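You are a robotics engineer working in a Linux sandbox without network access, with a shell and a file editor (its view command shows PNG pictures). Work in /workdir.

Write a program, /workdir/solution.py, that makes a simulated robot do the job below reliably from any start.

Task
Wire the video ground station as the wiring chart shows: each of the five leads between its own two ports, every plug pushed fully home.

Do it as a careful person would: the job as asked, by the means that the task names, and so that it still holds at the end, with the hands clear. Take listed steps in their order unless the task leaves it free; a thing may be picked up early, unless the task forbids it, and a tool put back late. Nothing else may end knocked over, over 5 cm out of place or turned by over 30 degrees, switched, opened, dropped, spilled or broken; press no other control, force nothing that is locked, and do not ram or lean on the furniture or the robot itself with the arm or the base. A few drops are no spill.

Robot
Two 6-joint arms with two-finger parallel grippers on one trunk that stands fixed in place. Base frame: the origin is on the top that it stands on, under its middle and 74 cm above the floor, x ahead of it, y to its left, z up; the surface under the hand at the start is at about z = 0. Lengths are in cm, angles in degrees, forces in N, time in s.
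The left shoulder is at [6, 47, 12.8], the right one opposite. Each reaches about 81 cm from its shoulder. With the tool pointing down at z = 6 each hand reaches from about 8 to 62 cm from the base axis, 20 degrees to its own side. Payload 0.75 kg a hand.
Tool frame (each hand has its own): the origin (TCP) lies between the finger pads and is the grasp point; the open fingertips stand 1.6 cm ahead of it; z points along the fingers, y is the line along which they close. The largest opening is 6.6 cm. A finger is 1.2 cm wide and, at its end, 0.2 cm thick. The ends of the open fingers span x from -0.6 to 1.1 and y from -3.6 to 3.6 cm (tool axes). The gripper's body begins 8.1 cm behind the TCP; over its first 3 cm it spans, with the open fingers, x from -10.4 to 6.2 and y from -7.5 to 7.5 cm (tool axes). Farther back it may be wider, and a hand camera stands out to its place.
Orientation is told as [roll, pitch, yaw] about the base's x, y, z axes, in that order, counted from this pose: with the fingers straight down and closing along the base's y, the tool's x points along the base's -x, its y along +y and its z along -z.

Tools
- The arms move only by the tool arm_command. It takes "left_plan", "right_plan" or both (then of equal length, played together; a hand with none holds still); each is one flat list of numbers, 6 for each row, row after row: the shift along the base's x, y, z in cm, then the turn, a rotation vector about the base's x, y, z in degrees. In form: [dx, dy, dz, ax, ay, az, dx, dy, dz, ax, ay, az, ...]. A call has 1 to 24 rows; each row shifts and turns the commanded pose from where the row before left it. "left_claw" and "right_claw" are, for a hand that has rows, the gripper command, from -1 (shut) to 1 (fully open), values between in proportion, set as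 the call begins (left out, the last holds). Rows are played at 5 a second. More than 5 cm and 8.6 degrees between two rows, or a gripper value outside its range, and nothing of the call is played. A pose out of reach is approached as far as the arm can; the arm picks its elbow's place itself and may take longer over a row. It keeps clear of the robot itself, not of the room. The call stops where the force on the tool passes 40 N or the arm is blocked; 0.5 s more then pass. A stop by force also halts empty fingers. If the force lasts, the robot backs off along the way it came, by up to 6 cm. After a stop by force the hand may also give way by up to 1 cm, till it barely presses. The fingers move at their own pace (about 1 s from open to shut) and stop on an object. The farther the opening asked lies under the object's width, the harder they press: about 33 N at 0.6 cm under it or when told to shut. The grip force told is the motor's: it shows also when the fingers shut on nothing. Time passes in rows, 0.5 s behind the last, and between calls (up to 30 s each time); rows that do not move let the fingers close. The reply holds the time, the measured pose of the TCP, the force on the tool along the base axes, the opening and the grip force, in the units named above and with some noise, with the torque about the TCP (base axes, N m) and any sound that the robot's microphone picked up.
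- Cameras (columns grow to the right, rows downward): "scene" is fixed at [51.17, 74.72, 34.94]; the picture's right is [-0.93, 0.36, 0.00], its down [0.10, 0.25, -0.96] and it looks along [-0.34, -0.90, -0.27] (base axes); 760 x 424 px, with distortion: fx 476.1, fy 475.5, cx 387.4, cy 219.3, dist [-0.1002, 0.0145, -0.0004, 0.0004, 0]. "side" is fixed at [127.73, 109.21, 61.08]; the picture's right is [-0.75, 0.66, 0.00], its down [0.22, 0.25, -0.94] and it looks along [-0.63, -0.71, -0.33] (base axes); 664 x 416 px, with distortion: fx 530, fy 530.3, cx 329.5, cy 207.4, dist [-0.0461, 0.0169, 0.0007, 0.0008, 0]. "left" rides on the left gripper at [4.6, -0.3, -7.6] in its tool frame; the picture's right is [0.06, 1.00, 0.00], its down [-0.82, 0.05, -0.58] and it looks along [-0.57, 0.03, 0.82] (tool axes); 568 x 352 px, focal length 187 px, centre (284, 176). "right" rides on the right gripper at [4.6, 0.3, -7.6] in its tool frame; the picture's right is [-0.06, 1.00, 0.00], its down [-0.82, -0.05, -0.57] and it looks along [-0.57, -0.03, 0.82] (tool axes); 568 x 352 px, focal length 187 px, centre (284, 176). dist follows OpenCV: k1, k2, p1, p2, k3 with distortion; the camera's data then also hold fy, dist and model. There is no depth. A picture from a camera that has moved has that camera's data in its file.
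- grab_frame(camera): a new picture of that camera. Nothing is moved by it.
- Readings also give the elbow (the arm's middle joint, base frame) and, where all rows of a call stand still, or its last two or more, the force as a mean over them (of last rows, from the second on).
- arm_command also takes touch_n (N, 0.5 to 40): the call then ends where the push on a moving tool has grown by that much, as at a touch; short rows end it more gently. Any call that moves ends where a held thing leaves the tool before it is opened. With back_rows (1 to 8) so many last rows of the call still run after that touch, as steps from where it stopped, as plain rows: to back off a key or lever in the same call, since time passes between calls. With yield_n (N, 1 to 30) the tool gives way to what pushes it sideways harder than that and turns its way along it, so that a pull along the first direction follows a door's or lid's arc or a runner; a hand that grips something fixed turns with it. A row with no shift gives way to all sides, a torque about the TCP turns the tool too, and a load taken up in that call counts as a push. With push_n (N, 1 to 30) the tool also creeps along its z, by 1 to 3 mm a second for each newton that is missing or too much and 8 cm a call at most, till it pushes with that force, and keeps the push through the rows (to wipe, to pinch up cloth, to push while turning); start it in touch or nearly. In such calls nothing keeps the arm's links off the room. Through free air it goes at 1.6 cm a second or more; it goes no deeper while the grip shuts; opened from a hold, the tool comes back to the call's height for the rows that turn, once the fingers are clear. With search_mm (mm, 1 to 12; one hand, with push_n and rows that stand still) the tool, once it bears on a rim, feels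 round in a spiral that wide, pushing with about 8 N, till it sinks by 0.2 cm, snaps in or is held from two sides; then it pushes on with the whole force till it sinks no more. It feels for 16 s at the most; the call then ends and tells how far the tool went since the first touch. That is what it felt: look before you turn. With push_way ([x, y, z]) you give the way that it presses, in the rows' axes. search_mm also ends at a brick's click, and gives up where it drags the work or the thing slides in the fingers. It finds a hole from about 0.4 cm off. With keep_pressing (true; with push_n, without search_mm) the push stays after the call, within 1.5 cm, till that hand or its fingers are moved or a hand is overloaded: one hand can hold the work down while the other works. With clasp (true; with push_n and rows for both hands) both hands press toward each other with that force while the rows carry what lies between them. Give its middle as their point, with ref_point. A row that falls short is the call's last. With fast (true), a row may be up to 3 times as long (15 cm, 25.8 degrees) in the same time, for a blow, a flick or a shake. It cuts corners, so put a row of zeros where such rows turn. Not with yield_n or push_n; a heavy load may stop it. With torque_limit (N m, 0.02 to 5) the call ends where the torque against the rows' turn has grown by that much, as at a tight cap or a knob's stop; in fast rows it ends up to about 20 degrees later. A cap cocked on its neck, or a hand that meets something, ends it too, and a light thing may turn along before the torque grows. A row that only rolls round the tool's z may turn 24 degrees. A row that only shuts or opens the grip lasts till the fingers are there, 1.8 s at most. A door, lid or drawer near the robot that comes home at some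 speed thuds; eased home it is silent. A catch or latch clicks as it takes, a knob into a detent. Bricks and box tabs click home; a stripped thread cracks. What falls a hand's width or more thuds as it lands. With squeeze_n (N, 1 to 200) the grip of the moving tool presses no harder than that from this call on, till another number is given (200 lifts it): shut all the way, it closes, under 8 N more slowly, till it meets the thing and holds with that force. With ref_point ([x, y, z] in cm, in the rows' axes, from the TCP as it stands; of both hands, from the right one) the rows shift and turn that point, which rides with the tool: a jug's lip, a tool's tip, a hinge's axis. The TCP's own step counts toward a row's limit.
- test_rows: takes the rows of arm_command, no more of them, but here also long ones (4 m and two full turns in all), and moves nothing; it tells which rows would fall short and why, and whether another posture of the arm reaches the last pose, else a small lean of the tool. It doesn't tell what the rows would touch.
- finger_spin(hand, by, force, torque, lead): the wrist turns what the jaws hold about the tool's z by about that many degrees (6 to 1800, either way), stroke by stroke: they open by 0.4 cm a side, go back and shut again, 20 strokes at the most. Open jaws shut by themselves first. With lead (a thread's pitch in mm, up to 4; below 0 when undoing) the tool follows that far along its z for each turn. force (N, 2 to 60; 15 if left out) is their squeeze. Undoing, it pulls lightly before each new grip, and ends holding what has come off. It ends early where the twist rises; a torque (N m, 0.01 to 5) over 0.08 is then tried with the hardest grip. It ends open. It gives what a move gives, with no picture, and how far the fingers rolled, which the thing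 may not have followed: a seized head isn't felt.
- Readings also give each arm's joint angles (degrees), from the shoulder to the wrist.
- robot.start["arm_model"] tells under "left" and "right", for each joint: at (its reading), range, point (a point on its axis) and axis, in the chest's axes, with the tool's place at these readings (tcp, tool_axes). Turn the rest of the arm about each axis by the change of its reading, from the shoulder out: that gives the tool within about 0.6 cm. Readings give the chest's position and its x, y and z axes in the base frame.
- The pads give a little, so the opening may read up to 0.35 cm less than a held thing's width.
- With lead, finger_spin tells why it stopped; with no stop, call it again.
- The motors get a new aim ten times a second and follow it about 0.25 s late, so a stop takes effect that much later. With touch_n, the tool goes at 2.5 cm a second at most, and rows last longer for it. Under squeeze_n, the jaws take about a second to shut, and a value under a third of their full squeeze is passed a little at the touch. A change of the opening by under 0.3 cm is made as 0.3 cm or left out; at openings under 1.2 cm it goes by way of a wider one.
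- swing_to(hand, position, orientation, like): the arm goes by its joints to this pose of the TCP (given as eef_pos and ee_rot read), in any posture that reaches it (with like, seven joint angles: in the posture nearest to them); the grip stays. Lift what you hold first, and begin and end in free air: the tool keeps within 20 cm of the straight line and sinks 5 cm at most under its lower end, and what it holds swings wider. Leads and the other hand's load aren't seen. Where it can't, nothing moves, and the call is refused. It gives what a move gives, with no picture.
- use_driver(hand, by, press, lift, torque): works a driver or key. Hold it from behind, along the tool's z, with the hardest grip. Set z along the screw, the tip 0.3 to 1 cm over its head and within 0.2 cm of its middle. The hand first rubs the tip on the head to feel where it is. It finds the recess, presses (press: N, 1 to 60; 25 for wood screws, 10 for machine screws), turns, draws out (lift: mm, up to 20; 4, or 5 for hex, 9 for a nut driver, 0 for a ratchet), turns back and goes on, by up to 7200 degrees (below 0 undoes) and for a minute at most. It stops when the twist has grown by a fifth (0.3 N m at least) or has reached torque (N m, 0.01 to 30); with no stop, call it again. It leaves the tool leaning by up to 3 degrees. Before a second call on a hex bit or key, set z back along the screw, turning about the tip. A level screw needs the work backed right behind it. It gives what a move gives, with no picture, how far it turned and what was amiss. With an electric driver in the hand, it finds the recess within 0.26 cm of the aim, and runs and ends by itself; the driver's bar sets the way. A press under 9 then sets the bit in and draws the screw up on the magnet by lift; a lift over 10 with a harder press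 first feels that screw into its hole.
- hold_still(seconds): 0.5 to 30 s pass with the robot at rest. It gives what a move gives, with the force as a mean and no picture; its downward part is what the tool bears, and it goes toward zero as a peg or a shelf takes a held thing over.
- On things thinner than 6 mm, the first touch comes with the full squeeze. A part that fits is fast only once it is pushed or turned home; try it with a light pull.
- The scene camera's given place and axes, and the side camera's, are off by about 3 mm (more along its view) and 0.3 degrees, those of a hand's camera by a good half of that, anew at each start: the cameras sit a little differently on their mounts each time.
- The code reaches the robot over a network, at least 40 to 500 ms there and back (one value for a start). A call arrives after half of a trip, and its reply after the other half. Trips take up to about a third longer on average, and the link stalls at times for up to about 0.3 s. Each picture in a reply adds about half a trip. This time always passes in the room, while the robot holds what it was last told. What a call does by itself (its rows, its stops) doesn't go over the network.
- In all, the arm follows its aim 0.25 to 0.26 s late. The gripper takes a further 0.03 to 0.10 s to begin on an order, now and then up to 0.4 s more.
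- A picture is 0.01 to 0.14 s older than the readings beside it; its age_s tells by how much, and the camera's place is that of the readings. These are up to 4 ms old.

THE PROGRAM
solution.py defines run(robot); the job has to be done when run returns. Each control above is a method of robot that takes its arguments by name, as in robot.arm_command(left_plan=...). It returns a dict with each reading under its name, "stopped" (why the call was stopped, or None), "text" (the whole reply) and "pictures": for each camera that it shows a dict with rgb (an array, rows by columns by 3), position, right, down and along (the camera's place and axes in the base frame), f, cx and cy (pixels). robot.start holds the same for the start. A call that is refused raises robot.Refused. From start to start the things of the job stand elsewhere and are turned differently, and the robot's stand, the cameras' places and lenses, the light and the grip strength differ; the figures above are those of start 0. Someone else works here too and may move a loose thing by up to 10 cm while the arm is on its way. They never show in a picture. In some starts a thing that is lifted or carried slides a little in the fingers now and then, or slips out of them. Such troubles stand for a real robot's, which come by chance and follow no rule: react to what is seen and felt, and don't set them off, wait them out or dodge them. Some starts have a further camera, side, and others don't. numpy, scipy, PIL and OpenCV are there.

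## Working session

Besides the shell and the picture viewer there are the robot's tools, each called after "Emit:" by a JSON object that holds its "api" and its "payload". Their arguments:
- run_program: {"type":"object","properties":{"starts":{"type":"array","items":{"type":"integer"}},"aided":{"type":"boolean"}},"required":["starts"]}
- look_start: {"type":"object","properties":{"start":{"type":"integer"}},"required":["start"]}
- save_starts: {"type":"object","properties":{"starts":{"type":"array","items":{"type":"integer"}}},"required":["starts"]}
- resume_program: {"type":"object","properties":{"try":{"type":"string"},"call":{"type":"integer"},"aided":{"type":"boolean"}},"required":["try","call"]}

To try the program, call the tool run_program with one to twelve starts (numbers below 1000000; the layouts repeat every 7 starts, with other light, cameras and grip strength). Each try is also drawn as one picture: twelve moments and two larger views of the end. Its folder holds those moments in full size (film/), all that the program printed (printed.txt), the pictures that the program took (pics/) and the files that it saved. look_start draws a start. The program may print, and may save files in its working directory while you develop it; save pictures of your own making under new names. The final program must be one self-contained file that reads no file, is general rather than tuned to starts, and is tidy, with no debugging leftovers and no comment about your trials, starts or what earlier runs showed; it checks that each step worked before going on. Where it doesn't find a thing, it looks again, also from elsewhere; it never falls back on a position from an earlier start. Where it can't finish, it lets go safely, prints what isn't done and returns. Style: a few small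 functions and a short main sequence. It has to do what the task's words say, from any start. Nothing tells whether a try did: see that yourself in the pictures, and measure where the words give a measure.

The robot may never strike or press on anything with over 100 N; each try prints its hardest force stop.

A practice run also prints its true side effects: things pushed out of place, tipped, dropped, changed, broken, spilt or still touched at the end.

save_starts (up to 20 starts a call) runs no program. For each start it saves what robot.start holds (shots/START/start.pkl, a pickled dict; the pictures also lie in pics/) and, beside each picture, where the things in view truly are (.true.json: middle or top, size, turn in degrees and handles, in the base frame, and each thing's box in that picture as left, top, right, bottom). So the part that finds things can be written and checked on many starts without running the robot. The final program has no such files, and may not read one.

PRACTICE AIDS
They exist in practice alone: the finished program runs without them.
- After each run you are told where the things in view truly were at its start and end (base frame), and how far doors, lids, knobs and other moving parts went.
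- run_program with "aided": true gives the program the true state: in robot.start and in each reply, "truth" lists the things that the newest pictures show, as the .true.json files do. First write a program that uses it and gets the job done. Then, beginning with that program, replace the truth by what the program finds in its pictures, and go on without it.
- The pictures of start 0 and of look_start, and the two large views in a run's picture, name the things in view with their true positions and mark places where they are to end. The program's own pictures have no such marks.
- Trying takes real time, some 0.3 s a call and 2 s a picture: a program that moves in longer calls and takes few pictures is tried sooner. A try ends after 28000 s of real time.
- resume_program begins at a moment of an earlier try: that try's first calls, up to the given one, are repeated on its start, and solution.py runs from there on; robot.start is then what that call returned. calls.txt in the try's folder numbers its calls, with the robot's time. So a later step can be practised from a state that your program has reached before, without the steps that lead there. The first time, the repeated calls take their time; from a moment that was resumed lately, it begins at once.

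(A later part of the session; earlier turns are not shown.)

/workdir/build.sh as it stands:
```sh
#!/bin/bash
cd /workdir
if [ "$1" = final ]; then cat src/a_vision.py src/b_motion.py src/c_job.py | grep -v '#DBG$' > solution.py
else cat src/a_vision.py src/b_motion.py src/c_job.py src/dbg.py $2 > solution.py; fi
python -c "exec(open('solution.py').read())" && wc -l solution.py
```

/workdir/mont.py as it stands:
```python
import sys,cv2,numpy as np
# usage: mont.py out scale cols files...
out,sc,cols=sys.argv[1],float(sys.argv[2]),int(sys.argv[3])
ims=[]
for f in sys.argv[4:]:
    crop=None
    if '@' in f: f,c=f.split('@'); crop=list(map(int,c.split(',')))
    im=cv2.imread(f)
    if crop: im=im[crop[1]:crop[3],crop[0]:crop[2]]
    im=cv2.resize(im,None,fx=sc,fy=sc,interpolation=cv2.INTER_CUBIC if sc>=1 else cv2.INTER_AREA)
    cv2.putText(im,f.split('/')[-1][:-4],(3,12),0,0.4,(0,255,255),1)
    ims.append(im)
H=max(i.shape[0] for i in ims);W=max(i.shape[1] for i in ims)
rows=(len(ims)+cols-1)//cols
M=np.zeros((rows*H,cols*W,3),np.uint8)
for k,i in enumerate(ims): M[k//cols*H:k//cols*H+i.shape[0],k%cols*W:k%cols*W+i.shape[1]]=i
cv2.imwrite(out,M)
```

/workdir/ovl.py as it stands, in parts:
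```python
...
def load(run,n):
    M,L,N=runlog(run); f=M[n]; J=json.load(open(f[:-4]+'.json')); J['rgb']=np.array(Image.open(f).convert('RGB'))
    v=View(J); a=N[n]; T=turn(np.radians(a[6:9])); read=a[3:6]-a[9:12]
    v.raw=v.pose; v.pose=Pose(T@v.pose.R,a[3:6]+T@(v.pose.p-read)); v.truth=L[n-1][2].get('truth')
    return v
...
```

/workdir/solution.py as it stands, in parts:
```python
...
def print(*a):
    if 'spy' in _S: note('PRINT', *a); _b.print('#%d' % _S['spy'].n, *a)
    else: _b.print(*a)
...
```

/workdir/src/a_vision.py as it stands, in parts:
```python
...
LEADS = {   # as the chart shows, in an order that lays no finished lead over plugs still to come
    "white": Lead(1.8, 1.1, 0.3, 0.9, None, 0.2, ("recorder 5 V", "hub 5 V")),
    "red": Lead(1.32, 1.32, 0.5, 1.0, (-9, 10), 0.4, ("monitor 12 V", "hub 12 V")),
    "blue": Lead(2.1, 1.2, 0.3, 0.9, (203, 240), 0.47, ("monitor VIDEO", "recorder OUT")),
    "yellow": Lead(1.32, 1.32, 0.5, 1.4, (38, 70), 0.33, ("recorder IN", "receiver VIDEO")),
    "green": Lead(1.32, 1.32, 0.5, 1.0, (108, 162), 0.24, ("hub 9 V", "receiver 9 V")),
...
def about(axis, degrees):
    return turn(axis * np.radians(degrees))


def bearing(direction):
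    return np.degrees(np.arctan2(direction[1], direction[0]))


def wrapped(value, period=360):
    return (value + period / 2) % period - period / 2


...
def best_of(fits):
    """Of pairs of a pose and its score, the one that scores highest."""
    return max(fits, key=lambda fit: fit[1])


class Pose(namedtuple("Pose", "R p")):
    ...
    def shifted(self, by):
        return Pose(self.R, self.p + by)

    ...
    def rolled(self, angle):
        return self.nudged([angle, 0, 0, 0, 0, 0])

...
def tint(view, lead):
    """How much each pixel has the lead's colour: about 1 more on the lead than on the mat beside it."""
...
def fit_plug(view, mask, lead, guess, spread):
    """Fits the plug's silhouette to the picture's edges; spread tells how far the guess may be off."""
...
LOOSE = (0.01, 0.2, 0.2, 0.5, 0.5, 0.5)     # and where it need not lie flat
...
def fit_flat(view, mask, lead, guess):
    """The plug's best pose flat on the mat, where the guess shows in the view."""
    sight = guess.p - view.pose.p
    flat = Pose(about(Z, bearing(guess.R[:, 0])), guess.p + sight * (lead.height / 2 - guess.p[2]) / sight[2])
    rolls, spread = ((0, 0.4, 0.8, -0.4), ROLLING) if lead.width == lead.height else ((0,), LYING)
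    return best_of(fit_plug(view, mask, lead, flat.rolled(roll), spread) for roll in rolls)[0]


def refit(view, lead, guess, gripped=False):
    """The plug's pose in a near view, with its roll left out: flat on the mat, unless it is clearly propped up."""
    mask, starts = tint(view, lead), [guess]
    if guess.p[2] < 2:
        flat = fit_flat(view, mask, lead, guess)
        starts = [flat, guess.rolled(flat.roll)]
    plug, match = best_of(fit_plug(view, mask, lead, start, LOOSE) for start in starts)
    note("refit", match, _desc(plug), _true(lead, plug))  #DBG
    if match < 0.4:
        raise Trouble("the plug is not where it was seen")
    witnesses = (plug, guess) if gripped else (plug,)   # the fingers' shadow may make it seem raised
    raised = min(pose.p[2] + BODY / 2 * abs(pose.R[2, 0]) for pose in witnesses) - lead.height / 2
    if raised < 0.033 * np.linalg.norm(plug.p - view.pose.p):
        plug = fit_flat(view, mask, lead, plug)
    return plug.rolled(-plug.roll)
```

```bash
cd /workdir && python - <<'E'
p='/workdir/src/a_vision.py'; s=open(p).read()
a='''    mask, starts = tint(view, lead), [guess]
    if guess.p[2] < 2:
        flat = fit_flat(view, mask, lead, guess)
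        starts = [flat, guess.rolled(flat.roll)]
    plug, match = best_of(fit_plug(view, mask, lead, start, LOOSE) for start in starts)
'''
b='''    mask, fits = tint(view, lead), []
    for aside in (0, 0.3, -0.3):
        starts = [guess.shifted(aside * guess.R[:, 1])]
        if guess.p[2] < 2:
            flat = fit_flat(view, mask, lead, starts[0])
            starts = [flat, starts[0].rolled(flat.roll)]
        fits += [fit_plug(view, mask, lead, start, LOOSE) for start in starts]
        plug, match = best_of(fits)
        if match > 0.6:
            break
'''
assert s.count(a)==1; open(p,'w').write(s.replace(a,b))
E
./build.sh dev; head -20 ovl.py | cut -c1-200; cat > refc.py <<'E'
import sys,glob,os,re; exec(open('ovl.py').read().split("if __name__")[0])
from multiprocessing import Pool
NEW={}; exec(open('solution.py').read(),NEW); OLD={}; exec(open('old/final_b.py').read(),OLD)
def cases(run):
    out=[]; b=False
    for l in open(f'runs/{run}/notes.txt'):
        if l.startswith(('JOB','ROOM','SHUFFLE')): col=l.split()[1]; b=False
        if l.startswith('look'): n=int(l.split()[1])
        if l.startswith('bottom'): b=True
        if l.startswith('refit') and 'TRUE' in l and b:
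            m,x,y,z,hd,p,dx,dy,dz,yaw,tp=[float(x) for x in re.findall(r'-?\d+\.?\d*',l)][:11]
            if z-dz<0.8 and abs(dy)<1 and abs(tp)<4: out.append((n,col,np.array([x-dx,y-dy,z-dz]),yaw))
            b=False
    return out
def work(run):
    R=[]; rng=np.random.default_rng(0)
    for n,col,p,yaw in cases(run):
        v=load(run,n)
        for e in (rng.normal()*0.1,rng.choice([-1,1])*rng.uniform(0.3,0.5)):
            row=[]
            for M in (OLD,NEW):
                lead=M['LEADS'][col]; R0=about(Z,yaw)
                g=M['Pose'](about(Z,yaw+1),np.r_[p[:2]+e*R0[:2,1],lead.height/2])
                try: f=M['refit'](v,lead,g,True); row.append(np.r_[(f.p-p)@R0,wrapped(bearing(f.R[:,0])-yaw)])
                except M['Trouble']: row.append(np.full(4,np.nan))
            R.append((col,abs(e)>=0.3,*row))
    return R
if __name__=='__main__':
    runs=[os.path.basename(r) for r in sorted(glob.glob('runs/03[02]_start*')+glob.glob('runs/029_start*'))]
    R=sum(Pool(4).map(work,runs),[])
    for col in LEADS:
        for far in (False,True):
            out=[]
            for k in (2,3):
                a=np.array([r[k] for r in R if r[0]==col and r[1]==far]); ok=~np.isnan(a[:,0]); a=a[ok]
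                out.append('lost %d bad %d sd %s'%((~ok).sum(),((abs(a[:,1])>0.2)|(abs(a[:,3])>4)|(abs(a[:,2])>0.25)).sum(),a.std(0).round(2)))
            print(col,'far' if far else 'near',len(ok),' | '.join(out))
E
OMP_NUM_THREADS=1 timeout 570 python refc.py
```

```text
1011 solution.py
# ovl.py run:call:colour:x,y,heading ... : flat fit (cyan) and loose fit (magenta) outlines, zoomed
import sys,re,json,pickle,numpy as np,cv2
from PIL import Image
def note(*a): pass
exec(open('src/a_vision.py').read())
from pic import picmap
from functools import lru_cache
np.set_printoptions(precision=2,suppress=True,linewidth=200)
@lru_cache(3)
def runlog(run):
    N={}
    for l in open(f'runs/{run}/notes.txt'):
        if l.startswith('look'):
            v=[float(x) for x in re.findall(r'-?\d+\.?\d*',l)]; N[int(v[0])]=np.array(v)
    return picmap('runs/'+run),pickle.load(open(f'runs/{run}/log.pkl','rb')),N
def load(run,n):
    M,L,N=runlog(run); f=M[n]; J=json.load(open(f[:-4]+'.json')); J['rgb']=np.array(Image.open(f).convert('RGB'))
    v=View(J); a=N[n]; T=turn(np.radians(a[6:9])); read=a[3:6]-a[9:12]
    v.raw=v.pose; v.pose=Pose(T@v.pose.R,a[3:6]+T@(v.pose.p-read)); v.truth=L[n-1][2].get('truth')
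    return v
white near 59 lost 1 bad 4 sd [0.16 0.13 0.04 1.3 ] | lost 0 bad 5 sd [0.16 0.13 0.04 0.38]
white far 59 lost 41 bad 1 sd [0.17 0.14 0.04 0.39] | lost 8 bad 3 sd [0.17 0.12 0.04 1.57]
red near 92 lost 0 bad 14 sd [0.22 0.13 0.05 0.52] | lost 0 bad 14 sd [0.22 0.13 0.05 0.52]
red far 92 lost 6 bad 11 sd [0.21 0.13 0.05 0.53] | lost 0 bad 13 sd [0.21 0.13 0.05 0.54]
blue near 77 lost 0 bad 13 sd [0.16 0.15 0.02 0.5 ] | lost 0 bad 13 sd [0.16 0.15 0.02 0.5 ]
blue far 77 lost 2 bad 13 sd [0.16 0.15 0.02 0.48] | lost 0 bad 13 sd [0.16 0.15 0.02 0.51]
yellow near 88 lost 0 bad 10 sd [0.17 0.12 0.05 0.5 ] | lost 0 bad 10 sd [0.17 0.12 0.05 0.52]
yellow far 88 lost 28 bad 8 sd [0.16 0.12 0.05 0.53] | lost 0 bad 11 sd [0.17 0.12 0.05 0.53]
green near 73 lost 0 bad 4 sd [0.18 0.12 0.05 0.52] | lost 0 bad 4 sd [0.18 0.12 0.05 0.52]
green far 73 lost 6 bad 3 sd [0.18 0.12 0.05 0.52] | lost 0 bad 5 sd [0.18 0.12 0.05 0.54]
```

```bash
cd /workdir && sed -i 's/for aside in (0, 0.3, -0.3):/for aside in (0, 0.25, -0.25, 0.5, -0.5):/' src/a_vision.py && ./build.sh dev && OMP_NUM_THREADS=1 timeout 570 python refc.py | sed 's/.*|//' | paste - - ; P=runs/031_start7001/pics; python - <<'E'
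import json,glob
fs=sorted(glob.glob('/workdir/runs/031_start7001/pics/*.json'),key=lambda f:int(f.split('/')[-1].split('_')[0]))
print(' '.join('%s:%s'%(f.split('/')[-1][:-5].replace('_left','L').replace('_right','R'),','.join('%.0f'%v for v in json.load(open(f))['position'])) for f in fs[-28:]))
E
```

```text
1011 solution.py
 lost 0 bad 5 sd [0.16 0.13 0.04 0.38]	 lost 0 bad 5 sd [0.16 0.13 0.04 0.38]
 lost 0 bad 14 sd [0.22 0.13 0.05 0.52]	 lost 0 bad 13 sd [0.21 0.13 0.05 0.54]
 lost 0 bad 13 sd [0.16 0.15 0.02 0.5 ]	 lost 0 bad 13 sd [0.16 0.15 0.02 0.51]
 lost 0 bad 10 sd [0.17 0.12 0.05 0.52]	 lost 0 bad 10 sd [0.17 0.12 0.05 0.52]
 lost 0 bad 4 sd [0.18 0.12 0.05 0.52]	 lost 0 bad 4 sd [0.18 0.12 0.05 0.54]
557R:23,-18,13 559R:24,-20,14 562R:28,-15,18 564R:28,0,18 566R:23,-21,13 570R:26,-16,8 572R:23,-16,6 581R:23,-16,4 596R:23,-19,13 598R:24,-20,14 601R:28,-14,18 603R:26,-19,12 607R:27,-17,9 609R:27,-17,8 619R:27,-17,6 622R:26,-18,9 625R:23,-18,9 635R:23,-18,13 638L:23,24,14 640L:23,15,13 642L:23,10,13 644L:23,6,13 646L:23,2,13 650R:23,-4,13 652R:22,-7,12 654R:22,-12,13 656R:22,-18,13 658R:22,-24,13
```

```bash
cd /workdir && P=runs/031_start7001/pics; python - <<'E'
import json,glob
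fs=sorted(glob.glob('/workdir/runs/031_start7001/pics/*.json'),key=lambda f:int(f.split('/')[-1].split('_')[0]))
print(' '.join('%s:%s'%(f.split('/')[-1][:-5].replace('_left','L').replace('_right','R'),','.join('%.0f'%v for v in json.load(open(f))['position'])) for f in fs if 205<int(f.split('/')[-1].split('_')[0])<400))
E
python mont.py v/a.png 1.0 4 $P/557_right.png@130,0,440,220 $P/566_right.png@130,0,440,220 $P/581_right.png@130,0,440,220 $P/603_right.png@130,0,440,220
```

```text
211R:25,-16,6 214R:26,-18,8 219R:23,-19,9 232R:23,-18,13 235R:28,-26,18 237R:26,-22,13 242R:25,-19,9 244R:25,-19,8 255R:26,-19,6 257R:26,-11,9 261R:23,-12,9 275R:23,-12,13 278R:27,-26,18 280R:29,-27,13 286R:29,-25,9 288R:29,-25,8 302R:23,-24,13 304R:24,-24,14 307R:27,-26,17 309R:23,-19,13 314R:26,-19,10 316R:25,-20,8 331R:24,-20,6 335R:27,-25,9 339R:25,-24,8 351R:23,-24,13 354L:28,14,18 356L:28,11,13 364L:29,12,10 367L:29,11,8 375L:29,11,6 377L:27,-3,9 380L:24,-3,10 393R:23,-4,13 398L:28,15,19
```

View /workdir/v/a.png

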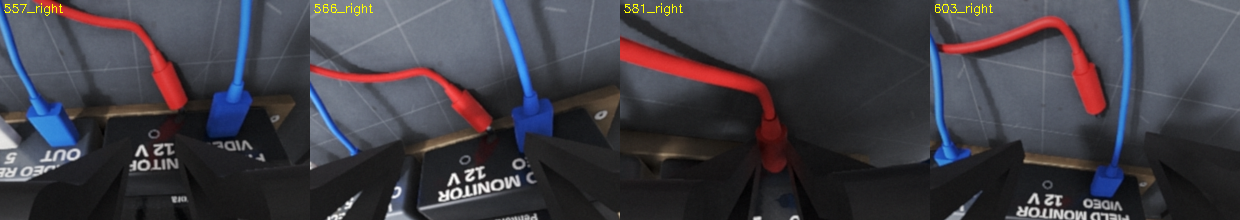

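```bash
cd /workdir && ./build.sh final && awk 'length>120{print FILENAME": "FNR": "length}' solution.py; grep -nE 'note\(|DBG|open\(|truth' solution.py; cp solution.py old/final_c.py; md5sum solution.py; diff old/final_b.py solution.py
```

```text
941 solution.py
b00d34af8a105a4fa3b764f9d75be926  solution.py
412,416c412,421
<     mask, starts = tint(view, lead), [guess]
<     if guess.p[2] < 2:
<         flat = fit_flat(view, mask, lead, guess)
<         starts = [flat, guess.rolled(flat.roll)]
<     plug, match = best_of(fit_plug(view, mask, lead, start, LOOSE) for start in starts)
---
>     mask, fits = tint(view, lead), []
>     for aside in (0, 0.25, -0.25, 0.5, -0.5):
>         starts = [guess.shifted(aside * guess.R[:, 1])]
>         if guess.p[2] < 2:
>             flat = fit_flat(view, mask, lead, starts[0])
>             starts = [flat, starts[0].rolled(flat.roll)]
>         fits += [fit_plug(view, mask, lead, start, LOOSE) for start in starts]
>         plug, match = best_of(fits)
>         if match > 0.6:
>             break
```

Emit:
{"api": "run_program", "payload": {"starts": [420001,420002,420003,420004,420005,420006,420007,9101,9102,9103,9104,9105]}}

```text
start 420001: the program ran to its end; ended at 719 s after 518 calls; force stops 0; side effects: none; picture: runs/033_start420001/film.png
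truly, at the start (base frame, cm): blue lead middle [32.2, -22.7, 0.4]; blue plug middle [22.5, -29.2, 0.6], turned 109.0 degrees; blue plug middle [21.7, -22.9, 0.6], turned 111.0 degrees; red lead middle [29.5, -14.7, 0.3]; red plug middle [19.9, -18.1, 0.7], turned 90.0 degrees; red plug middle [17.7, -12.7, 0.6], turned 94.0 degrees; white lead middle [30.7, -2.3, 0.2]; white plug middle [20.8, -7.3, 0.5], turned 100.0 degrees; white plug middle [19.7, -1.2, 0.5], turned 100.0 degrees; yellow lead middle [30.4, 13.5, 0.3]; yellow plug middle [20.5, 8.5, 0.6], turned 106.0 degrees; yellow plug middle [18.8, 14.4, 0.6], turned 106.0 degrees; green lead middle [36.6, 22.4, 0.2]; green plug middle [26.6, 17.4, 0.6], turned 100.0 degrees; green plug middle [25.5, 23.5, 0.6], turned 100.0 degrees
truly, at the end (base frame, cm): blue lead middle [23.8, -16.4, 2.0]; blue plug middle [14.0, -23.9, 3.6], turned 90.0 degrees; blue plug middle [14.0, -12.1, 3.6], turned 90.0 degrees; red lead middle [23.0, -7.8, 1.6]; red plug middle [13.9, -18.9, 3.6], turned 90.0 degrees; red plug middle [13.9, 1.2, 3.6], turned 89.0 degrees; white lead middle [24.3, -1.0, 1.7]; white plug middle [14.0, -7.7, 3.6], turned 90.0 degrees; white plug middle [14.0, 5.4, 3.6], turned 90.0 degrees; yellow lead middle [23.9, 4.8, 2.0]; yellow plug middle [13.7, -3.6, 3.6], turned 90.0 degrees; yellow plug middle [13.7, 14.5, 3.6], turned 90.0 degrees; green lead middle [24.3, 16.0, 1.8]; green plug middle [13.9, 9.6, 3.6], turned 90.0 degrees; green plug middle [13.9, 22.9, 3.6], turned 90.0 degrees
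All five leads are wired.

start 420002: the program ran to its end; ended at 683 s after 551 calls; force stops 0; side effects: none; picture: runs/033_start420002/film.png
truly, at the start (base frame, cm): blue lead middle [34.3, -25.0, 0.4]; blue plug middle [26.4, -31.1, 0.6], turned 107.0 degrees; blue plug middle [22.1, -25.6, 0.6], turned 99.0 degrees; red lead middle [33.8, -21.8, 0.3]; red plug middle [22.9, -19.3, 0.6], turned 61.0 degrees; red plug middle [26.0, -13.9, 0.6], turned 60.0 degrees; white lead middle [31.6, 1.0, 0.2]; white plug middle [21.7, -4.1, 0.5], turned 101.0 degrees; white plug middle [20.5, 2.0, 0.5], turned 101.0 degrees; yellow lead middle [29.2, 14.7, 0.3]; yellow plug middle [19.1, 9.7, 0.6], turned 100.0 degrees; yellow plug middle [18.0, 15.8, 0.6], turned 100.0 degrees; green lead middle [30.0, 33.0, 0.3]; green plug middle [22.1, 25.2, 0.6], turned 118.0 degrees; green plug middle [19.1, 30.7, 0.6], turned 118.0 degrees
truly, at the end (base frame, cm): blue lead middle [24.3, -17.5, 1.9]; blue plug middle [14.0, -23.9, 3.7], turned 90.0 degrees; blue plug middle [14.0, -12.1, 3.6], turned 90.0 degrees; red lead middle [23.7, -8.9, 2.0]; red plug middle [14.0, -18.9, 3.6], turned 91.0 degrees; red plug middle [13.9, 1.2, 3.6], turned 90.0 degrees; white lead middle [24.3, -1.3, 1.7]; white plug middle [14.0, -7.7, 3.6], turned 90.0 degrees; white plug middle [14.0, 5.4, 3.6], turned 90.0 degrees; yellow lead middle [23.9, 5.3, 1.9]; yellow plug middle [13.7, -3.6, 3.6], turned 90.0 degrees; yellow plug middle [13.7, 14.5, 3.6], turned 90.0 degrees; green lead middle [24.3, 16.1, 1.8]; green plug middle [13.9, 9.6, 3.6], turned 89.0 degrees; green plug middle [13.9, 22.9, 3.6], turned 90.0 degrees
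All five leads are wired.

start 420003: the program ran to its end; ended at 768 s after 464 calls; force stops 0; side effects: none; picture: runs/033_start420003/film.png
truly, at the start (base frame, cm): blue lead middle [27.0, -32.2, 0.3]; blue plug middle [16.2, -34.5, 0.6], turned 86.0 degrees; blue plug middle [16.6, -28.3, 0.6], turned 86.0 degrees; red lead middle [28.6, -11.8, 0.3]; red plug middle [19.6, -17.4, 0.6], turned 114.0 degrees; red plug middle [17.1, -11.8, 0.6], turned 114.0 degrees; white lead middle [33.9, -3.2, 0.2]; white plug middle [23.4, -7.1, 0.5], turned 94.0 degrees; white plug middle [23.0, -0.9, 0.5], turned 94.0 degrees; yellow lead middle [31.4, 8.1, 0.3]; yellow plug middle [20.1, 7.7, 0.6], turned 76.0 degrees; yellow plug middle [21.6, 13.8, 0.6], turned 76.0 degrees; green lead middle [31.3, 25.8, 0.3]; green plug middle [22.8, 18.6, 0.6], turned 114.0 degrees; green plug middle [20.3, 24.3, 0.6], turned 114.0 degrees
truly, at the end (base frame, cm): blue lead middle [24.4, -17.9, 1.8]; blue plug middle [14.0, -23.9, 3.6], turned 89.0 degrees; blue plug middle [13.9, -12.1, 3.6], turned 90.0 degrees; red lead middle [23.6, -9.6, 1.9]; red plug middle [13.9, -18.9, 3.6], turned 90.0 degrees; red plug middle [13.9, 1.2, 3.6], turned 90.0 degrees; white lead middle [24.3, -1.3, 1.6]; white plug middle [14.0, -7.7, 3.6], turned 90.0 degrees; white plug middle [14.0, 5.4, 3.6], turned 90.0 degrees; yellow lead middle [23.9, 5.3, 1.9]; yellow plug middle [13.7, -3.6, 3.6], turned 90.0 degrees; yellow plug middle [13.7, 14.5, 3.6], turned 90.0 degrees; green lead middle [24.3, 16.2, 1.7]; green plug middle [13.9, 9.6, 3.6], turned 90.0 degrees; green plug middle [13.9, 22.9, 3.6], turned 91.0 degrees
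white lead, hub 5 V: the plug did not get to the port
All five leads are wired.

start 420004: the program ran to its end; ended at 628 s after 470 calls; force stops 0; side effects: none; picture: runs/033_start420004/film.png
truly, at the start (base frame, cm): blue lead middle [28.8, -26.5, 0.3]; blue plug middle [17.7, -27.3, 0.6], turned 78.0 degrees; blue plug middle [18.9, -21.3, 0.6], turned 78.0 degrees; red lead middle [35.3, -11.0, 0.3]; red plug middle [26.9, -18.3, 0.6], turned 114.0 degrees; red plug middle [24.3, -12.6, 0.6], turned 114.0 degrees; white lead middle [31.7, 2.5, 0.2]; white plug middle [24.1, -5.6, 0.5], turned 121.0 degrees; white plug middle [21.0, -0.3, 0.5], turned 121.0 degrees; yellow lead middle [34.2, 13.9, 0.3]; yellow plug middle [25.2, 6.9, 0.6], turned 112.0 degrees; yellow plug middle [22.9, 12.7, 0.6], turned 112.0 degrees; green lead middle [27.9, 26.7, 0.3]; green plug middle [16.9, 25.3, 0.6], turned 81.0 degrees; green plug middle [17.8, 31.4, 0.6], turned 81.0 degrees
truly, at the end (base frame, cm): blue lead middle [24.4, -17.9, 1.8]; blue plug middle [14.0, -23.9, 3.6], turned 90.0 degrees; blue plug middle [14.0, -12.1, 3.6], turned 90.0 degrees; red lead middle [23.7, -8.9, 1.9]; red plug middle [14.0, -18.9, 3.6], turned 91.0 degrees; red plug middle [13.9, 1.2, 3.6], turned 89.0 degrees; white lead middle [24.3, -1.0, 1.7]; white plug middle [14.0, -7.7, 3.6], turned 90.0 degrees; white plug middle [14.0, 5.4, 3.6], turned 90.0 degrees; yellow lead middle [23.9, 5.4, 1.9]; yellow plug middle [13.7, -3.6, 3.6], turned 90.0 degrees; yellow plug middle [13.7, 14.5, 3.6], turned 90.0 degrees; green lead middle [24.3, 16.1, 1.7]; green plug middle [13.9, 9.6, 3.5], turned 90.0 degrees; green plug middle [13.9, 22.9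, 3.6], turned 90.0 degrees
All five leads are wired.

start 420005: the program ran to its end; ended at 680 s after 555 calls; force stops 0; side effects: none; picture: runs/033_start420005/film.png
truly, at the start (base frame, cm): blue lead middle [36.5, -25.1, 0.2]; blue plug middle [25.8, -28.2, 0.6], turned 90.0 degrees; blue plug middle [25.8, -22.0, 0.6], turned 90.0 degrees; red lead middle [34.7, -11.9, 0.4]; red plug middle [25.0, -17.6, 0.6], turned 108.0 degrees; red plug middle [23.7, -12.0, 0.7], turned 104.0 degrees; white lead middle [27.9, -4.7, 0.2]; white plug middle [17.0, -2.8, 0.5], turned 63.0 degrees; white plug middle [19.6, 2.9, 0.5], turned 63.0 degrees; yellow lead middle [34.3, 13.8, 0.3]; yellow plug middle [23.8, 9.4, 0.6], turned 96.0 degrees; yellow plug middle [23.1, 15.6, 0.6], turned 96.0 degrees; green lead middle [29.4, 29.6, 0.3]; green plug middle [19.0, 25.6, 0.6], turned 94.0 degrees; green plug middle [18.5, 31.8, 0.6], turned 94.0 degrees
truly, at the end (base frame, cm): blue lead middle [24.4, -17.8, 1.8]; blue plug middle [13.9, -23.9, 3.6], turned 90.0 degrees; blue plug middle [14.0, -12.1, 3.6], turned 90.0 degrees; red lead middle [23.7, -8.8, 1.9]; red plug middle [13.9, -18.9, 3.6], turned 90.0 degrees; red plug middle [13.9, 1.2, 3.6], turned 90.0 degrees; white lead middle [24.3, -1.3, 1.6]; white plug middle [14.0, -7.7, 3.5], turned 90.0 degrees; white plug middle [14.0, 5.4, 3.6], turned 90.0 degrees; yellow lead middle [23.9, 5.3, 1.9]; yellow plug middle [13.7, -3.6, 3.6], turned 90.0 degrees; yellow plug middle [13.7, 14.5, 3.6], turned 90.0 degrees; green lead middle [24.3, 16.0, 1.8]; green plug middle [13.9, 9.6, 3.6], turned 90.0 degrees; green plug middle [13.9, 22.9, 3.6], turned 90.0 degrees
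All five leads are wired.

start 420006: the program ran to its end; ended at 643 s after 513 calls; force stops 0; side effects: none; picture: runs/033_start420006/film.png
truly, at the start (base frame, cm): blue lead middle [30.1, -25.7, 0.3]; blue plug middle [19.8, -29.7, 0.6], turned 96.0 degrees; blue plug middle [19.1, -23.5, 0.6], turned 93.0 degrees; red lead middle [28.1, -16.5, 0.3]; red plug middle [17.2, -19.2, 0.6], turned 87.0 degrees; red plug middle [17.7, -13.1, 0.6], turned 87.0 degrees; white lead middle [28.0, 0.0, 0.3]; white plug middle [16.9, -3.1, 0.5], turned 91.0 degrees; white plug middle [17.8, 3.2, 0.5], turned 91.0 degrees; yellow lead middle [31.3, 8.8, 0.4]; yellow plug middle [20.1, 10.2, 0.6], turned 66.0 degrees; yellow plug middle [22.3, 15.9, 0.6], turned 67.0 degrees; green lead middle [33.2, 22.6, 0.3]; green plug middle [22.2, 21.3, 0.6], turned 80.0 degrees; green plug middle [23.2, 27.4, 0.6], turned 80.0 degrees
truly, at the end (base frame, cm): blue lead middle [24.4, -18.0, 1.9]; blue plug middle [14.0, -23.9, 3.6], turned 90.0 degrees; blue plug middle [14.0, -12.1, 3.6], turned 90.0 degrees; red lead middle [23.6, -9.1, 1.7]; red plug middle [13.9, -18.9, 3.6], turned 90.0 degrees; red plug middle [13.9, 1.2, 3.6], turned 90.0 degrees; white lead middle [22.5, -3.9, 2.1]; white plug middle [14.0, -7.7, 3.6], turned 90.0 degrees; white plug middle [14.0, 5.4, 3.6], turned 90.0 degrees; yellow lead middle [23.7, 4.4, 2.0]; yellow plug middle [13.7, -3.6, 3.6], turned 90.0 degrees; yellow plug middle [13.7, 14.5, 3.6], turned 90.0 degrees; green lead middle [24.3, 16.1, 1.8]; green plug middle [13.9, 9.6, 3.6], turned 90.0 degrees; green plug middle [13.9, 22.9, 3.6], turned 91.0 degrees
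All five leads are wired.

start 420007: the program ran to its end; ended at 790 s after 591 calls; force stops 0; side effects: none; picture: runs/033_start420007/film.png
truly, at the start (base frame, cm): blue lead middle [30.3, -34.7, 0.3]; blue plug middle [19.2, -34.2, 0.6], turned 71.0 degrees; blue plug middle [21.2, -28.3, 0.6], turned 71.0 degrees; red lead middle [41.6, -6.5, -0.1]; red plug middle [30.6, -8.9, 0.7], turned 85.0 degrees; red plug middle [31.5, -0.6, 1.0], turned 74.0 degrees; white lead middle [33.2, -4.2, 0.2]; white plug middle [22.2, -4.8, 0.5], turned 78.0 degrees; white plug middle [23.4, 1.2, 0.5], turned 75.0 degrees; yellow lead middle [31.0, 12.8, 0.3]; yellow plug middle [20.1, 9.4, 0.6], turned 92.0 degrees; yellow plug middle [20.0, 15.6, 0.6], turned 92.0 degrees; green lead middle [38.6, 25.2, 0.2]; green plug middle [29.5, 18.8, 0.6], turned 109.0 degrees; green plug middle [27.5, 24.7, 0.6], turned 109.0 degrees
truly, at the end (base frame, cm): blue lead middle [24.4, -17.9, 1.9]; blue plug middle [14.0, -23.9, 3.7], turned 90.0 degrees; blue plug middle [14.0, -12.1, 3.6], turned 90.0 degrees; red lead middle [23.7, -8.9, 1.9]; red plug middle [13.9, -18.9, 3.6], turned 90.0 degrees; red plug middle [13.9, 1.2, 3.6], turned 90.0 degrees; white lead middle [24.3, -1.1, 1.6]; white plug middle [14.0, -7.7, 3.6], turned 90.0 degrees; white plug middle [14.0, 5.4, 3.6], turned 90.0 degrees; yellow lead middle [23.9, 5.3, 1.9]; yellow plug middle [13.7, -3.6, 3.6], turned 90.0 degrees; yellow plug middle [13.7, 14.5, 3.6], turned 89.0 degrees; green lead middle [24.3, 16.1, 1.7]; green plug middle [13.9, 9.6, 3.6], turned 90.0 degrees; green plug middle [13.9, 22.9, 3.6], turned 90.0 degrees
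All five leads are wired.

start 9101: the program ran to its end; ended at 687 s after 524 calls; force stops 0; side effects: none; picture: runs/033_start9101/film.png
truly, at the start (base frame, cm): blue lead middle [32.2, -22.7, 0.4]; blue plug middle [22.5, -29.2, 0.6], turned 109.0 degrees; blue plug middle [21.8, -22.9, 0.6], turned 111.0 degrees; red lead middle [29.5, -14.7, 0.3]; red plug middle [19.9, -18.0, 0.7], turned 90.0 degrees; red plug middle [17.7, -12.7, 0.6], turned 94.0 degrees; white lead middle [30.7, -2.3, 0.2]; white plug middle [20.8, -7.3, 0.5], turned 100.0 degrees; white plug middle [19.7, -1.2, 0.5], turned 100.0 degrees; yellow lead middle [30.4, 13.5, 0.3]; yellow plug middle [20.5, 8.5, 0.6], turned 106.0 degrees; yellow plug middle [18.8, 14.4, 0.6], turned 106.0 degrees; green lead middle [36.6, 22.4, 0.2]; green plug middle [26.6, 17.4, 0.6], turned 100.0 degrees; green plug middle [25.5, 23.5, 0.6], turned 100.0 degrees
truly, at the end (base frame, cm): blue lead middle [24.0, -16.1, 2.0]; blue plug middle [14.0, -23.9, 3.7], turned 92.0 degrees; blue plug middle [14.0, -12.1, 3.6], turned 90.0 degrees; red lead middle [22.8, -7.6, 1.8]; red plug middle [13.9, -18.9, 3.6], turned 91.0 degrees; red plug middle [13.9, 1.2, 3.6], turned 90.0 degrees; white lead middle [24.3, -1.0, 1.7]; white plug middle [14.0, -7.7, 3.6], turned 90.0 degrees; white plug middle [14.0, 5.4, 3.6], turned 90.0 degrees; yellow lead middle [23.9, 4.9, 2.0]; yellow plug middle [13.7, -3.6, 3.6], turned 90.0 degrees; yellow plug middle [13.7, 14.5, 3.6], turned 90.0 degrees; green lead middle [24.3, 16.1, 1.8]; green plug middle [13.9, 9.6, 3.6], turned 90.0 degrees; green plug middle [13.9, 22.9, 3.6], turned 90.0 degrees
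All five leads are wired.

start 9102: the program ran to its end; ended at 816 s after 593 calls; force stops 0; side effects: none; picture: runs/033_start9102/film.png
truly, at the start (base frame, cm): blue lead middle [34.3, -25.0, 0.4]; blue plug middle [26.4, -31.1, 0.6], turned 107.0 degrees; blue plug middle [22.1, -25.6, 0.6], turned 99.0 degrees; red lead middle [33.8, -21.8, 0.3]; red plug middle [22.9, -19.3, 0.6], turned 61.0 degrees; red plug middle [26.0, -13.9, 0.6], turned 60.0 degrees; white lead middle [31.6, 1.0, 0.2]; white plug middle [21.7, -4.1, 0.5], turned 101.0 degrees; white plug middle [20.5, 2.0, 0.5], turned 101.0 degrees; yellow lead middle [29.2, 14.7, 0.3]; yellow plug middle [19.0, 9.7, 0.6], turned 100.0 degrees; yellow plug middle [17.9, 15.8, 0.6], turned 100.0 degrees; green lead middle [30.0, 33.0, 0.3]; green plug middle [22.1, 25.2, 0.6], turned 118.0 degrees; green plug middle [19.1, 30.7, 0.6], turned 118.0 degrees
truly, at the end (base frame, cm): blue lead middle [24.3, -17.4, 1.8]; blue plug middle [14.0, -23.9, 3.6], turned 90.0 degrees; blue plug middle [14.0, -12.1, 3.6], turned 90.0 degrees; red lead middle [23.7, -8.9, 2.0]; red plug middle [13.9, -18.9, 3.6], turned 90.0 degrees; red plug middle [13.9, 1.2, 3.6], turned 90.0 degrees; white lead middle [24.3, -1.2, 1.7]; white plug middle [14.0, -7.7, 3.6], turned 90.0 degrees; white plug middle [14.0, 5.4, 3.6], turned 90.0 degrees; yellow lead middle [23.9, 5.3, 1.9]; yellow plug middle [13.7, -3.6, 3.6], turned 90.0 degrees; yellow plug middle [13.7, 14.5, 3.6], turned 90.0 degrees; green lead middle [24.3, 16.1, 1.9]; green plug middle [13.9, 9.6, 3.6], turned 90.0 degrees; green plug middle [14.0, 22.9, 3.7], turned 89.0 degrees
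All five leads are wired.

start 9103: the program ran to its end; ended at 655 s after 476 calls; force stops 0; side effects: none; picture: runs/033_start9103/film.png
truly, at the start (base frame, cm): blue lead middle [27.0, -32.2, 0.3]; blue plug middle [16.2, -34.5, 0.6], turned 86.0 degrees; blue plug middle [16.6, -28.3, 0.6], turned 86.0 degrees; red lead middle [28.6, -11.8, 0.3]; red plug middle [19.6, -17.4, 0.6], turned 114.0 degrees; red plug middle [17.1, -11.8, 0.6], turned 114.0 degrees; white lead middle [33.9, -3.2, 0.2]; white plug middle [23.4, -7.1, 0.5], turned 94.0 degrees; white plug middle [23.0, -0.9, 0.5], turned 94.0 degrees; yellow lead middle [31.4, 8.1, 0.3]; yellow plug middle [20.1, 7.7, 0.6], turned 76.0 degrees; yellow plug middle [21.6, 13.8, 0.6], turned 76.0 degrees; green lead middle [31.3, 25.8, 0.3]; green plug middle [22.8, 18.6, 0.6], turned 114.0 degrees; green plug middle [20.3, 24.3, 0.6], turned 114.0 degrees
truly, at the end (base frame, cm): blue lead middle [24.4, -18.0, 1.9]; blue plug middle [14.0, -23.9, 3.7], turned 90.0 degrees; blue plug middle [13.9, -12.1, 3.6], turned 90.0 degrees; red lead middle [23.6, -9.6, 1.9]; red plug middle [13.9, -18.9, 3.6], turned 90.0 degrees; red plug middle [13.9, 1.2, 3.6], turned 90.0 degrees; white lead middle [24.3, -1.3, 1.6]; white plug middle [14.0, -7.7, 3.6], turned 90.0 degrees; white plug middle [14.0, 5.4, 3.5], turned 90.0 degrees; yellow lead middle [23.9, 5.3, 1.9]; yellow plug middle [13.7, -3.6, 3.6], turned 90.0 degrees; yellow plug middle [13.7, 14.5, 3.6], turned 90.0 degrees; green lead middle [24.3, 16.2, 1.7]; green plug middle [13.9, 9.6, 3.6], turned 91.0 degrees; green plug middle [13.9, 22.9, 3.6], turned 90.0 degrees
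All five leads are wired.

start 9104: the program ran to its end; ended at 850 s after 526 calls; force stops 0; side effects: none; picture: runs/033_start9104/film.png
truly, at the start (base frame, cm): blue lead middle [28.8, -26.5, 0.3]; blue plug middle [17.7, -27.3, 0.6], turned 78.0 degrees; blue plug middle [19.0, -21.3, 0.6], turned 78.0 degrees; red lead middle [35.3, -11.0, 0.3]; red plug middle [26.9, -18.3, 0.6], turned 114.0 degrees; red plug middle [24.3, -12.6, 0.6], turned 114.0 degrees; white lead middle [31.7, 2.5, 0.2]; white plug middle [24.1, -5.6, 0.5], turned 121.0 degrees; white plug middle [21.0, -0.3, 0.5], turned 121.0 degrees; yellow lead middle [34.2, 14.0, 0.3]; yellow plug middle [25.2, 7.0, 0.6], turned 112.0 degrees; yellow plug middle [22.9, 12.7, 0.6], turned 112.0 degrees; green lead middle [27.9, 26.7, 0.3]; green plug middle [16.9, 25.3, 0.6], turned 81.0 degrees; green plug middle [17.8, 31.4, 0.6], turned 81.0 degrees
truly, at the end (base frame, cm): blue lead middle [24.4, -17.9, 1.8]; blue plug middle [14.0, -23.9, 3.6], turned 90.0 degrees; blue plug middle [14.0, -12.1, 3.6], turned 90.0 degrees; red lead middle [23.7, -8.9, 1.9]; red plug middle [13.9, -18.9, 3.6], turned 90.0 degrees; red plug middle [13.9, 1.2, 3.6], turned 89.0 degrees; white lead middle [24.3, -1.0, 1.7]; white plug middle [14.0, -7.7, 3.6], turned 90.0 degrees; white plug middle [13.9, 5.4, 3.6], turned 90.0 degrees; yellow lead middle [23.9, 5.3, 1.9]; yellow plug middle [13.7, -3.6, 3.6], turned 90.0 degrees; yellow plug middle [13.7, 14.5, 3.6], turned 90.0 degrees; green lead middle [24.3, 16.2, 1.9]; green plug middle [13.9, 9.6, 3.6], turned 90.0 degrees; green plug middle [14.0, 22.9, 3.7], turned 90.0 degrees
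All five leads are wired.

start 9105: the program ran to its end; ended at 925 s after 580 calls; force stops 0; side effects: none; picture: runs/033_start9105/film.png
truly, at the start (base frame, cm): blue lead middle [36.5, -25.1, 0.2]; blue plug middle [25.8, -28.2, 0.6], turned 90.0 degrees; blue plug middle [25.8, -22.0, 0.6], turned 90.0 degrees; red lead middle [34.7, -11.9, 0.4]; red plug middle [25.0, -17.6, 0.6], turned 108.0 degrees; red plug middle [23.7, -12.0, 0.7], turned 104.0 degrees; white lead middle [27.9, -4.7, 0.2]; white plug middle [17.0, -2.7, 0.5], turned 63.0 degrees; white plug middle [19.6, 2.9, 0.5], turned 63.0 degrees; yellow lead middle [34.3, 13.8, 0.3]; yellow plug middle [23.8, 9.4, 0.6], turned 96.0 degrees; yellow plug middle [23.1, 15.6, 0.6], turned 96.0 degrees; green lead middle [29.4, 29.6, 0.3]; green plug middle [19.0, 25.6, 0.6], turned 95.0 degrees; green plug middle [18.5, 31.8, 0.6], turned 95.0 degrees
truly, at the end (base frame, cm): blue lead middle [24.4, -17.9, 1.8]; blue plug middle [14.0, -23.9, 3.6], turned 90.0 degrees; blue plug middle [14.0, -12.1, 3.6], turned 90.0 degrees; red lead middle [23.7, -8.8, 1.9]; red plug middle [13.9, -18.9, 3.6], turned 90.0 degrees; red plug middle [13.9, 1.2, 3.6], turned 90.0 degrees; white lead middle [24.3, -1.2, 1.7]; white plug middle [14.0, -7.7, 3.6], turned 90.0 degrees; white plug middle [13.9, 5.4, 3.6], turned 90.0 degrees; yellow lead middle [23.9, 5.3, 1.9]; yellow plug middle [13.7, -3.6, 3.6], turned 90.0 degrees; yellow plug middle [13.7, 14.5, 3.6], turned 90.0 degrees; green lead middle [24.3, 16.2, 1.8]; green plug middle [13.9, 9.6, 3.6], turned 91.0 degrees; green plug middle [13.9, 22.9, 3.6], turned 90.0 degrees
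green lead, hub 9 V: the plug did not get to the port
All five leads are wired.
```

```bash
cd /workdir && md5sum solution.py old/final_c.py; grep -viE '^[0-9]+ [0-9.]+ s (arm_command|grab_frame|test_rows|swing_to)$' runs/033_start420003/calls.txt runs/033_start9105/calls.txt | cut -c1-200 | head -6; python - <<'E'
import json,glob,subprocess,numpy as np
sel=[]
for run in ('033_start420003','033_start9105'):
    fs=sorted(glob.glob(f'/workdir/runs/{run}/pics/*.json'),key=lambda f:int(f.split('/')[-1].split('_')[0]))
    fs=[f for f in fs if not f.split('/')[-1].startswith('000')]
    P=[np.array(json.load(open(f))['position']) for f in fs]
    # a gripped view (camera low) followed straight by a port check (camera high)
    for i in range(len(P)-3):
        if P[i][2]<7 and P[i+1][2]>11.5 and P[i+2][2]>11.5:
            print(run,[fs[k].split('/')[-1] for k in (i,i+1,i+3)],P[i].round(),P[i+1].round())
            sel+=[fs[k][:-5]+'.png@110,0,460,220' for k in (i,i+1,i+3)]
subprocess.run(['python','mont.py','v/a.png','1.0','3']+sel[:12])
E
```

```text
b00d34af8a105a4fa3b764f9d75be926  solution.py
b00d34af8a105a4fa3b764f9d75be926  old/final_c.py
033_start420003 ['073_left.json', '079_left.json', '085_left.json'] [30. -1.  6.] [22.  5. 12.]
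033_start9105 ['210_right.json', '225_right.json', '230_right.json'] [ 33. -14.   6.] [ 24. -19.  14.]
033_start9105 ['342_right.json', '357_right.json', '362_right.json'] [ 33. -25.   6.] [ 24. -24.  14.]
033_start9105 ['505_left.json', '511_left.json', '516_left.json'] [27. 27.  6.] [23. 10. 13.]
```

View /workdir/v/a.png

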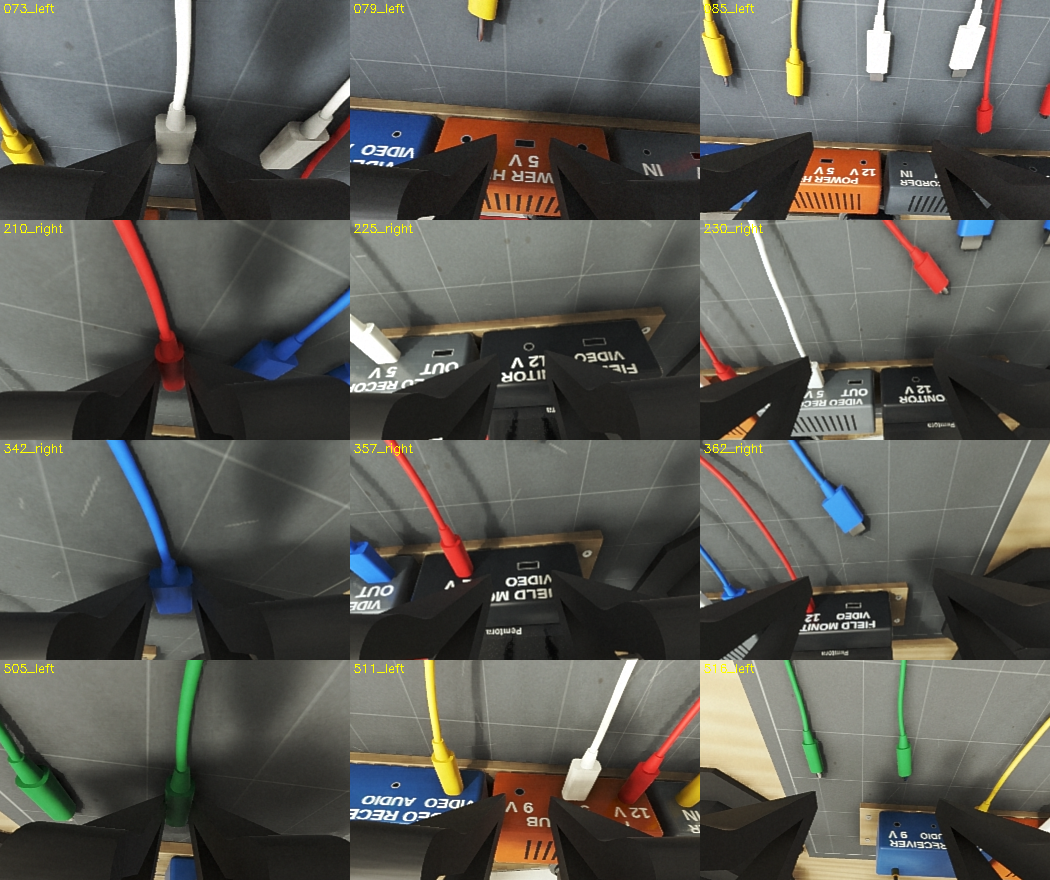

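```bash
cd /workdir && md5sum solution.py old/final_c.py && wc -l solution.py && python3 -m py_compile solution.py && echo compiles && grep -n -i -E "truth|open\(|pickle|imwrite|\.save\(" solution.py; sed -n 1,60p solution.py
```

```text
b00d34af8a105a4fa3b764f9d75be926  solution.py
b00d34af8a105a4fa3b764f9d75be926  old/final_c.py
941 solution.py
compiles
"""Wires the video ground station.

The hand cameras find their true pose from the grid on the cutting mat. In that frame each plug is
picked up, measured in the fingers, lined up with its port and pushed home. Lengths are in cm.
"""
from collections import namedtuple
from contextlib import suppress

import cv2
import numpy as np
from scipy import ndimage, optimize
from scipy.spatial.transform import Rotation

X, Y, Z = np.eye(3)
CELL = 5.0              # pitch of the mat's grid
MAT_LEFT = 33           # how far it runs to the left of the station's middle; the border beyond is off that pitch
CLEAR_ROWS = 135        # rows of a hand picture that the fingers leave free
BODY, RELIEF = 2.8, 1.0  # lengths of a plug's body and of its strain relief

Lead = namedtuple("Lead", "width height corner pin hues purity ports")
LEADS = {   # as the chart shows, in an order that lays no finished lead over plugs still to come
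    "white": Lead(1.8, 1.1, 0.3, 0.9, None, 0.2, ("recorder 5 V", "hub 5 V")),
    "red": Lead(1.32, 1.32, 0.5, 1.0, (-9, 10), 0.4, ("monitor 12 V", "hub 12 V")),
    "blue": Lead(2.1, 1.2, 0.3, 0.9, (203, 240), 0.47, ("monitor VIDEO", "recorder OUT")),
    "yellow": Lead(1.32, 1.32, 0.5, 1.4, (38, 70), 0.33, ("recorder IN", "receiver VIDEO")),
    "green": Lead(1.32, 1.32, 0.5, 1.0, (108, 162), 0.24, ("hub 9 V", "receiver 9 V")),
}
HDMI, USB, BARREL, JACK = (1.6, 0.65, 0.02), (1.36, 0.61, 0.02), (0.72, 0.72, 0.36), (0.52, 0.52, 0.26)
PANEL = {   # the station's front: each port's distance from the middle of the row, and its rim
    "monitor VIDEO": (-23.4, HDMI), "monitor 12 V": (-18.4, BARREL),
    "recorder OUT": (-11.6, HDMI), "recorder 5 V": (-7.2, USB), "recorder IN": (-3.1, JACK),
    "hub 12 V": (1.7, BARREL), "hub 5 V": (5.9, USB), "hub 9 V": (10.1, BARREL),
    "receiver VIDEO": (15.0, JACK), "receiver AUDIO": (19.2, JACK), "receiver 9 V": (23.4, BARREL),
}


class Trouble(Exception):
    """A step did not work out."""


# ---------------------------------------------------------------- geometry

def turn(vector):
    return Rotation.from_rotvec(vector).as_matrix()


def turn_of(matrix):
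    return Rotation.from_matrix(matrix).as_rotvec()


def about(axis, degrees):
    return turn(axis * np.radians(degrees))


def bearing(direction):
    return np.degrees(np.arctan2(direction[1], direction[0]))


def wrapped(value, period=360):
    return (value + period / 2) % period - period / 2
```

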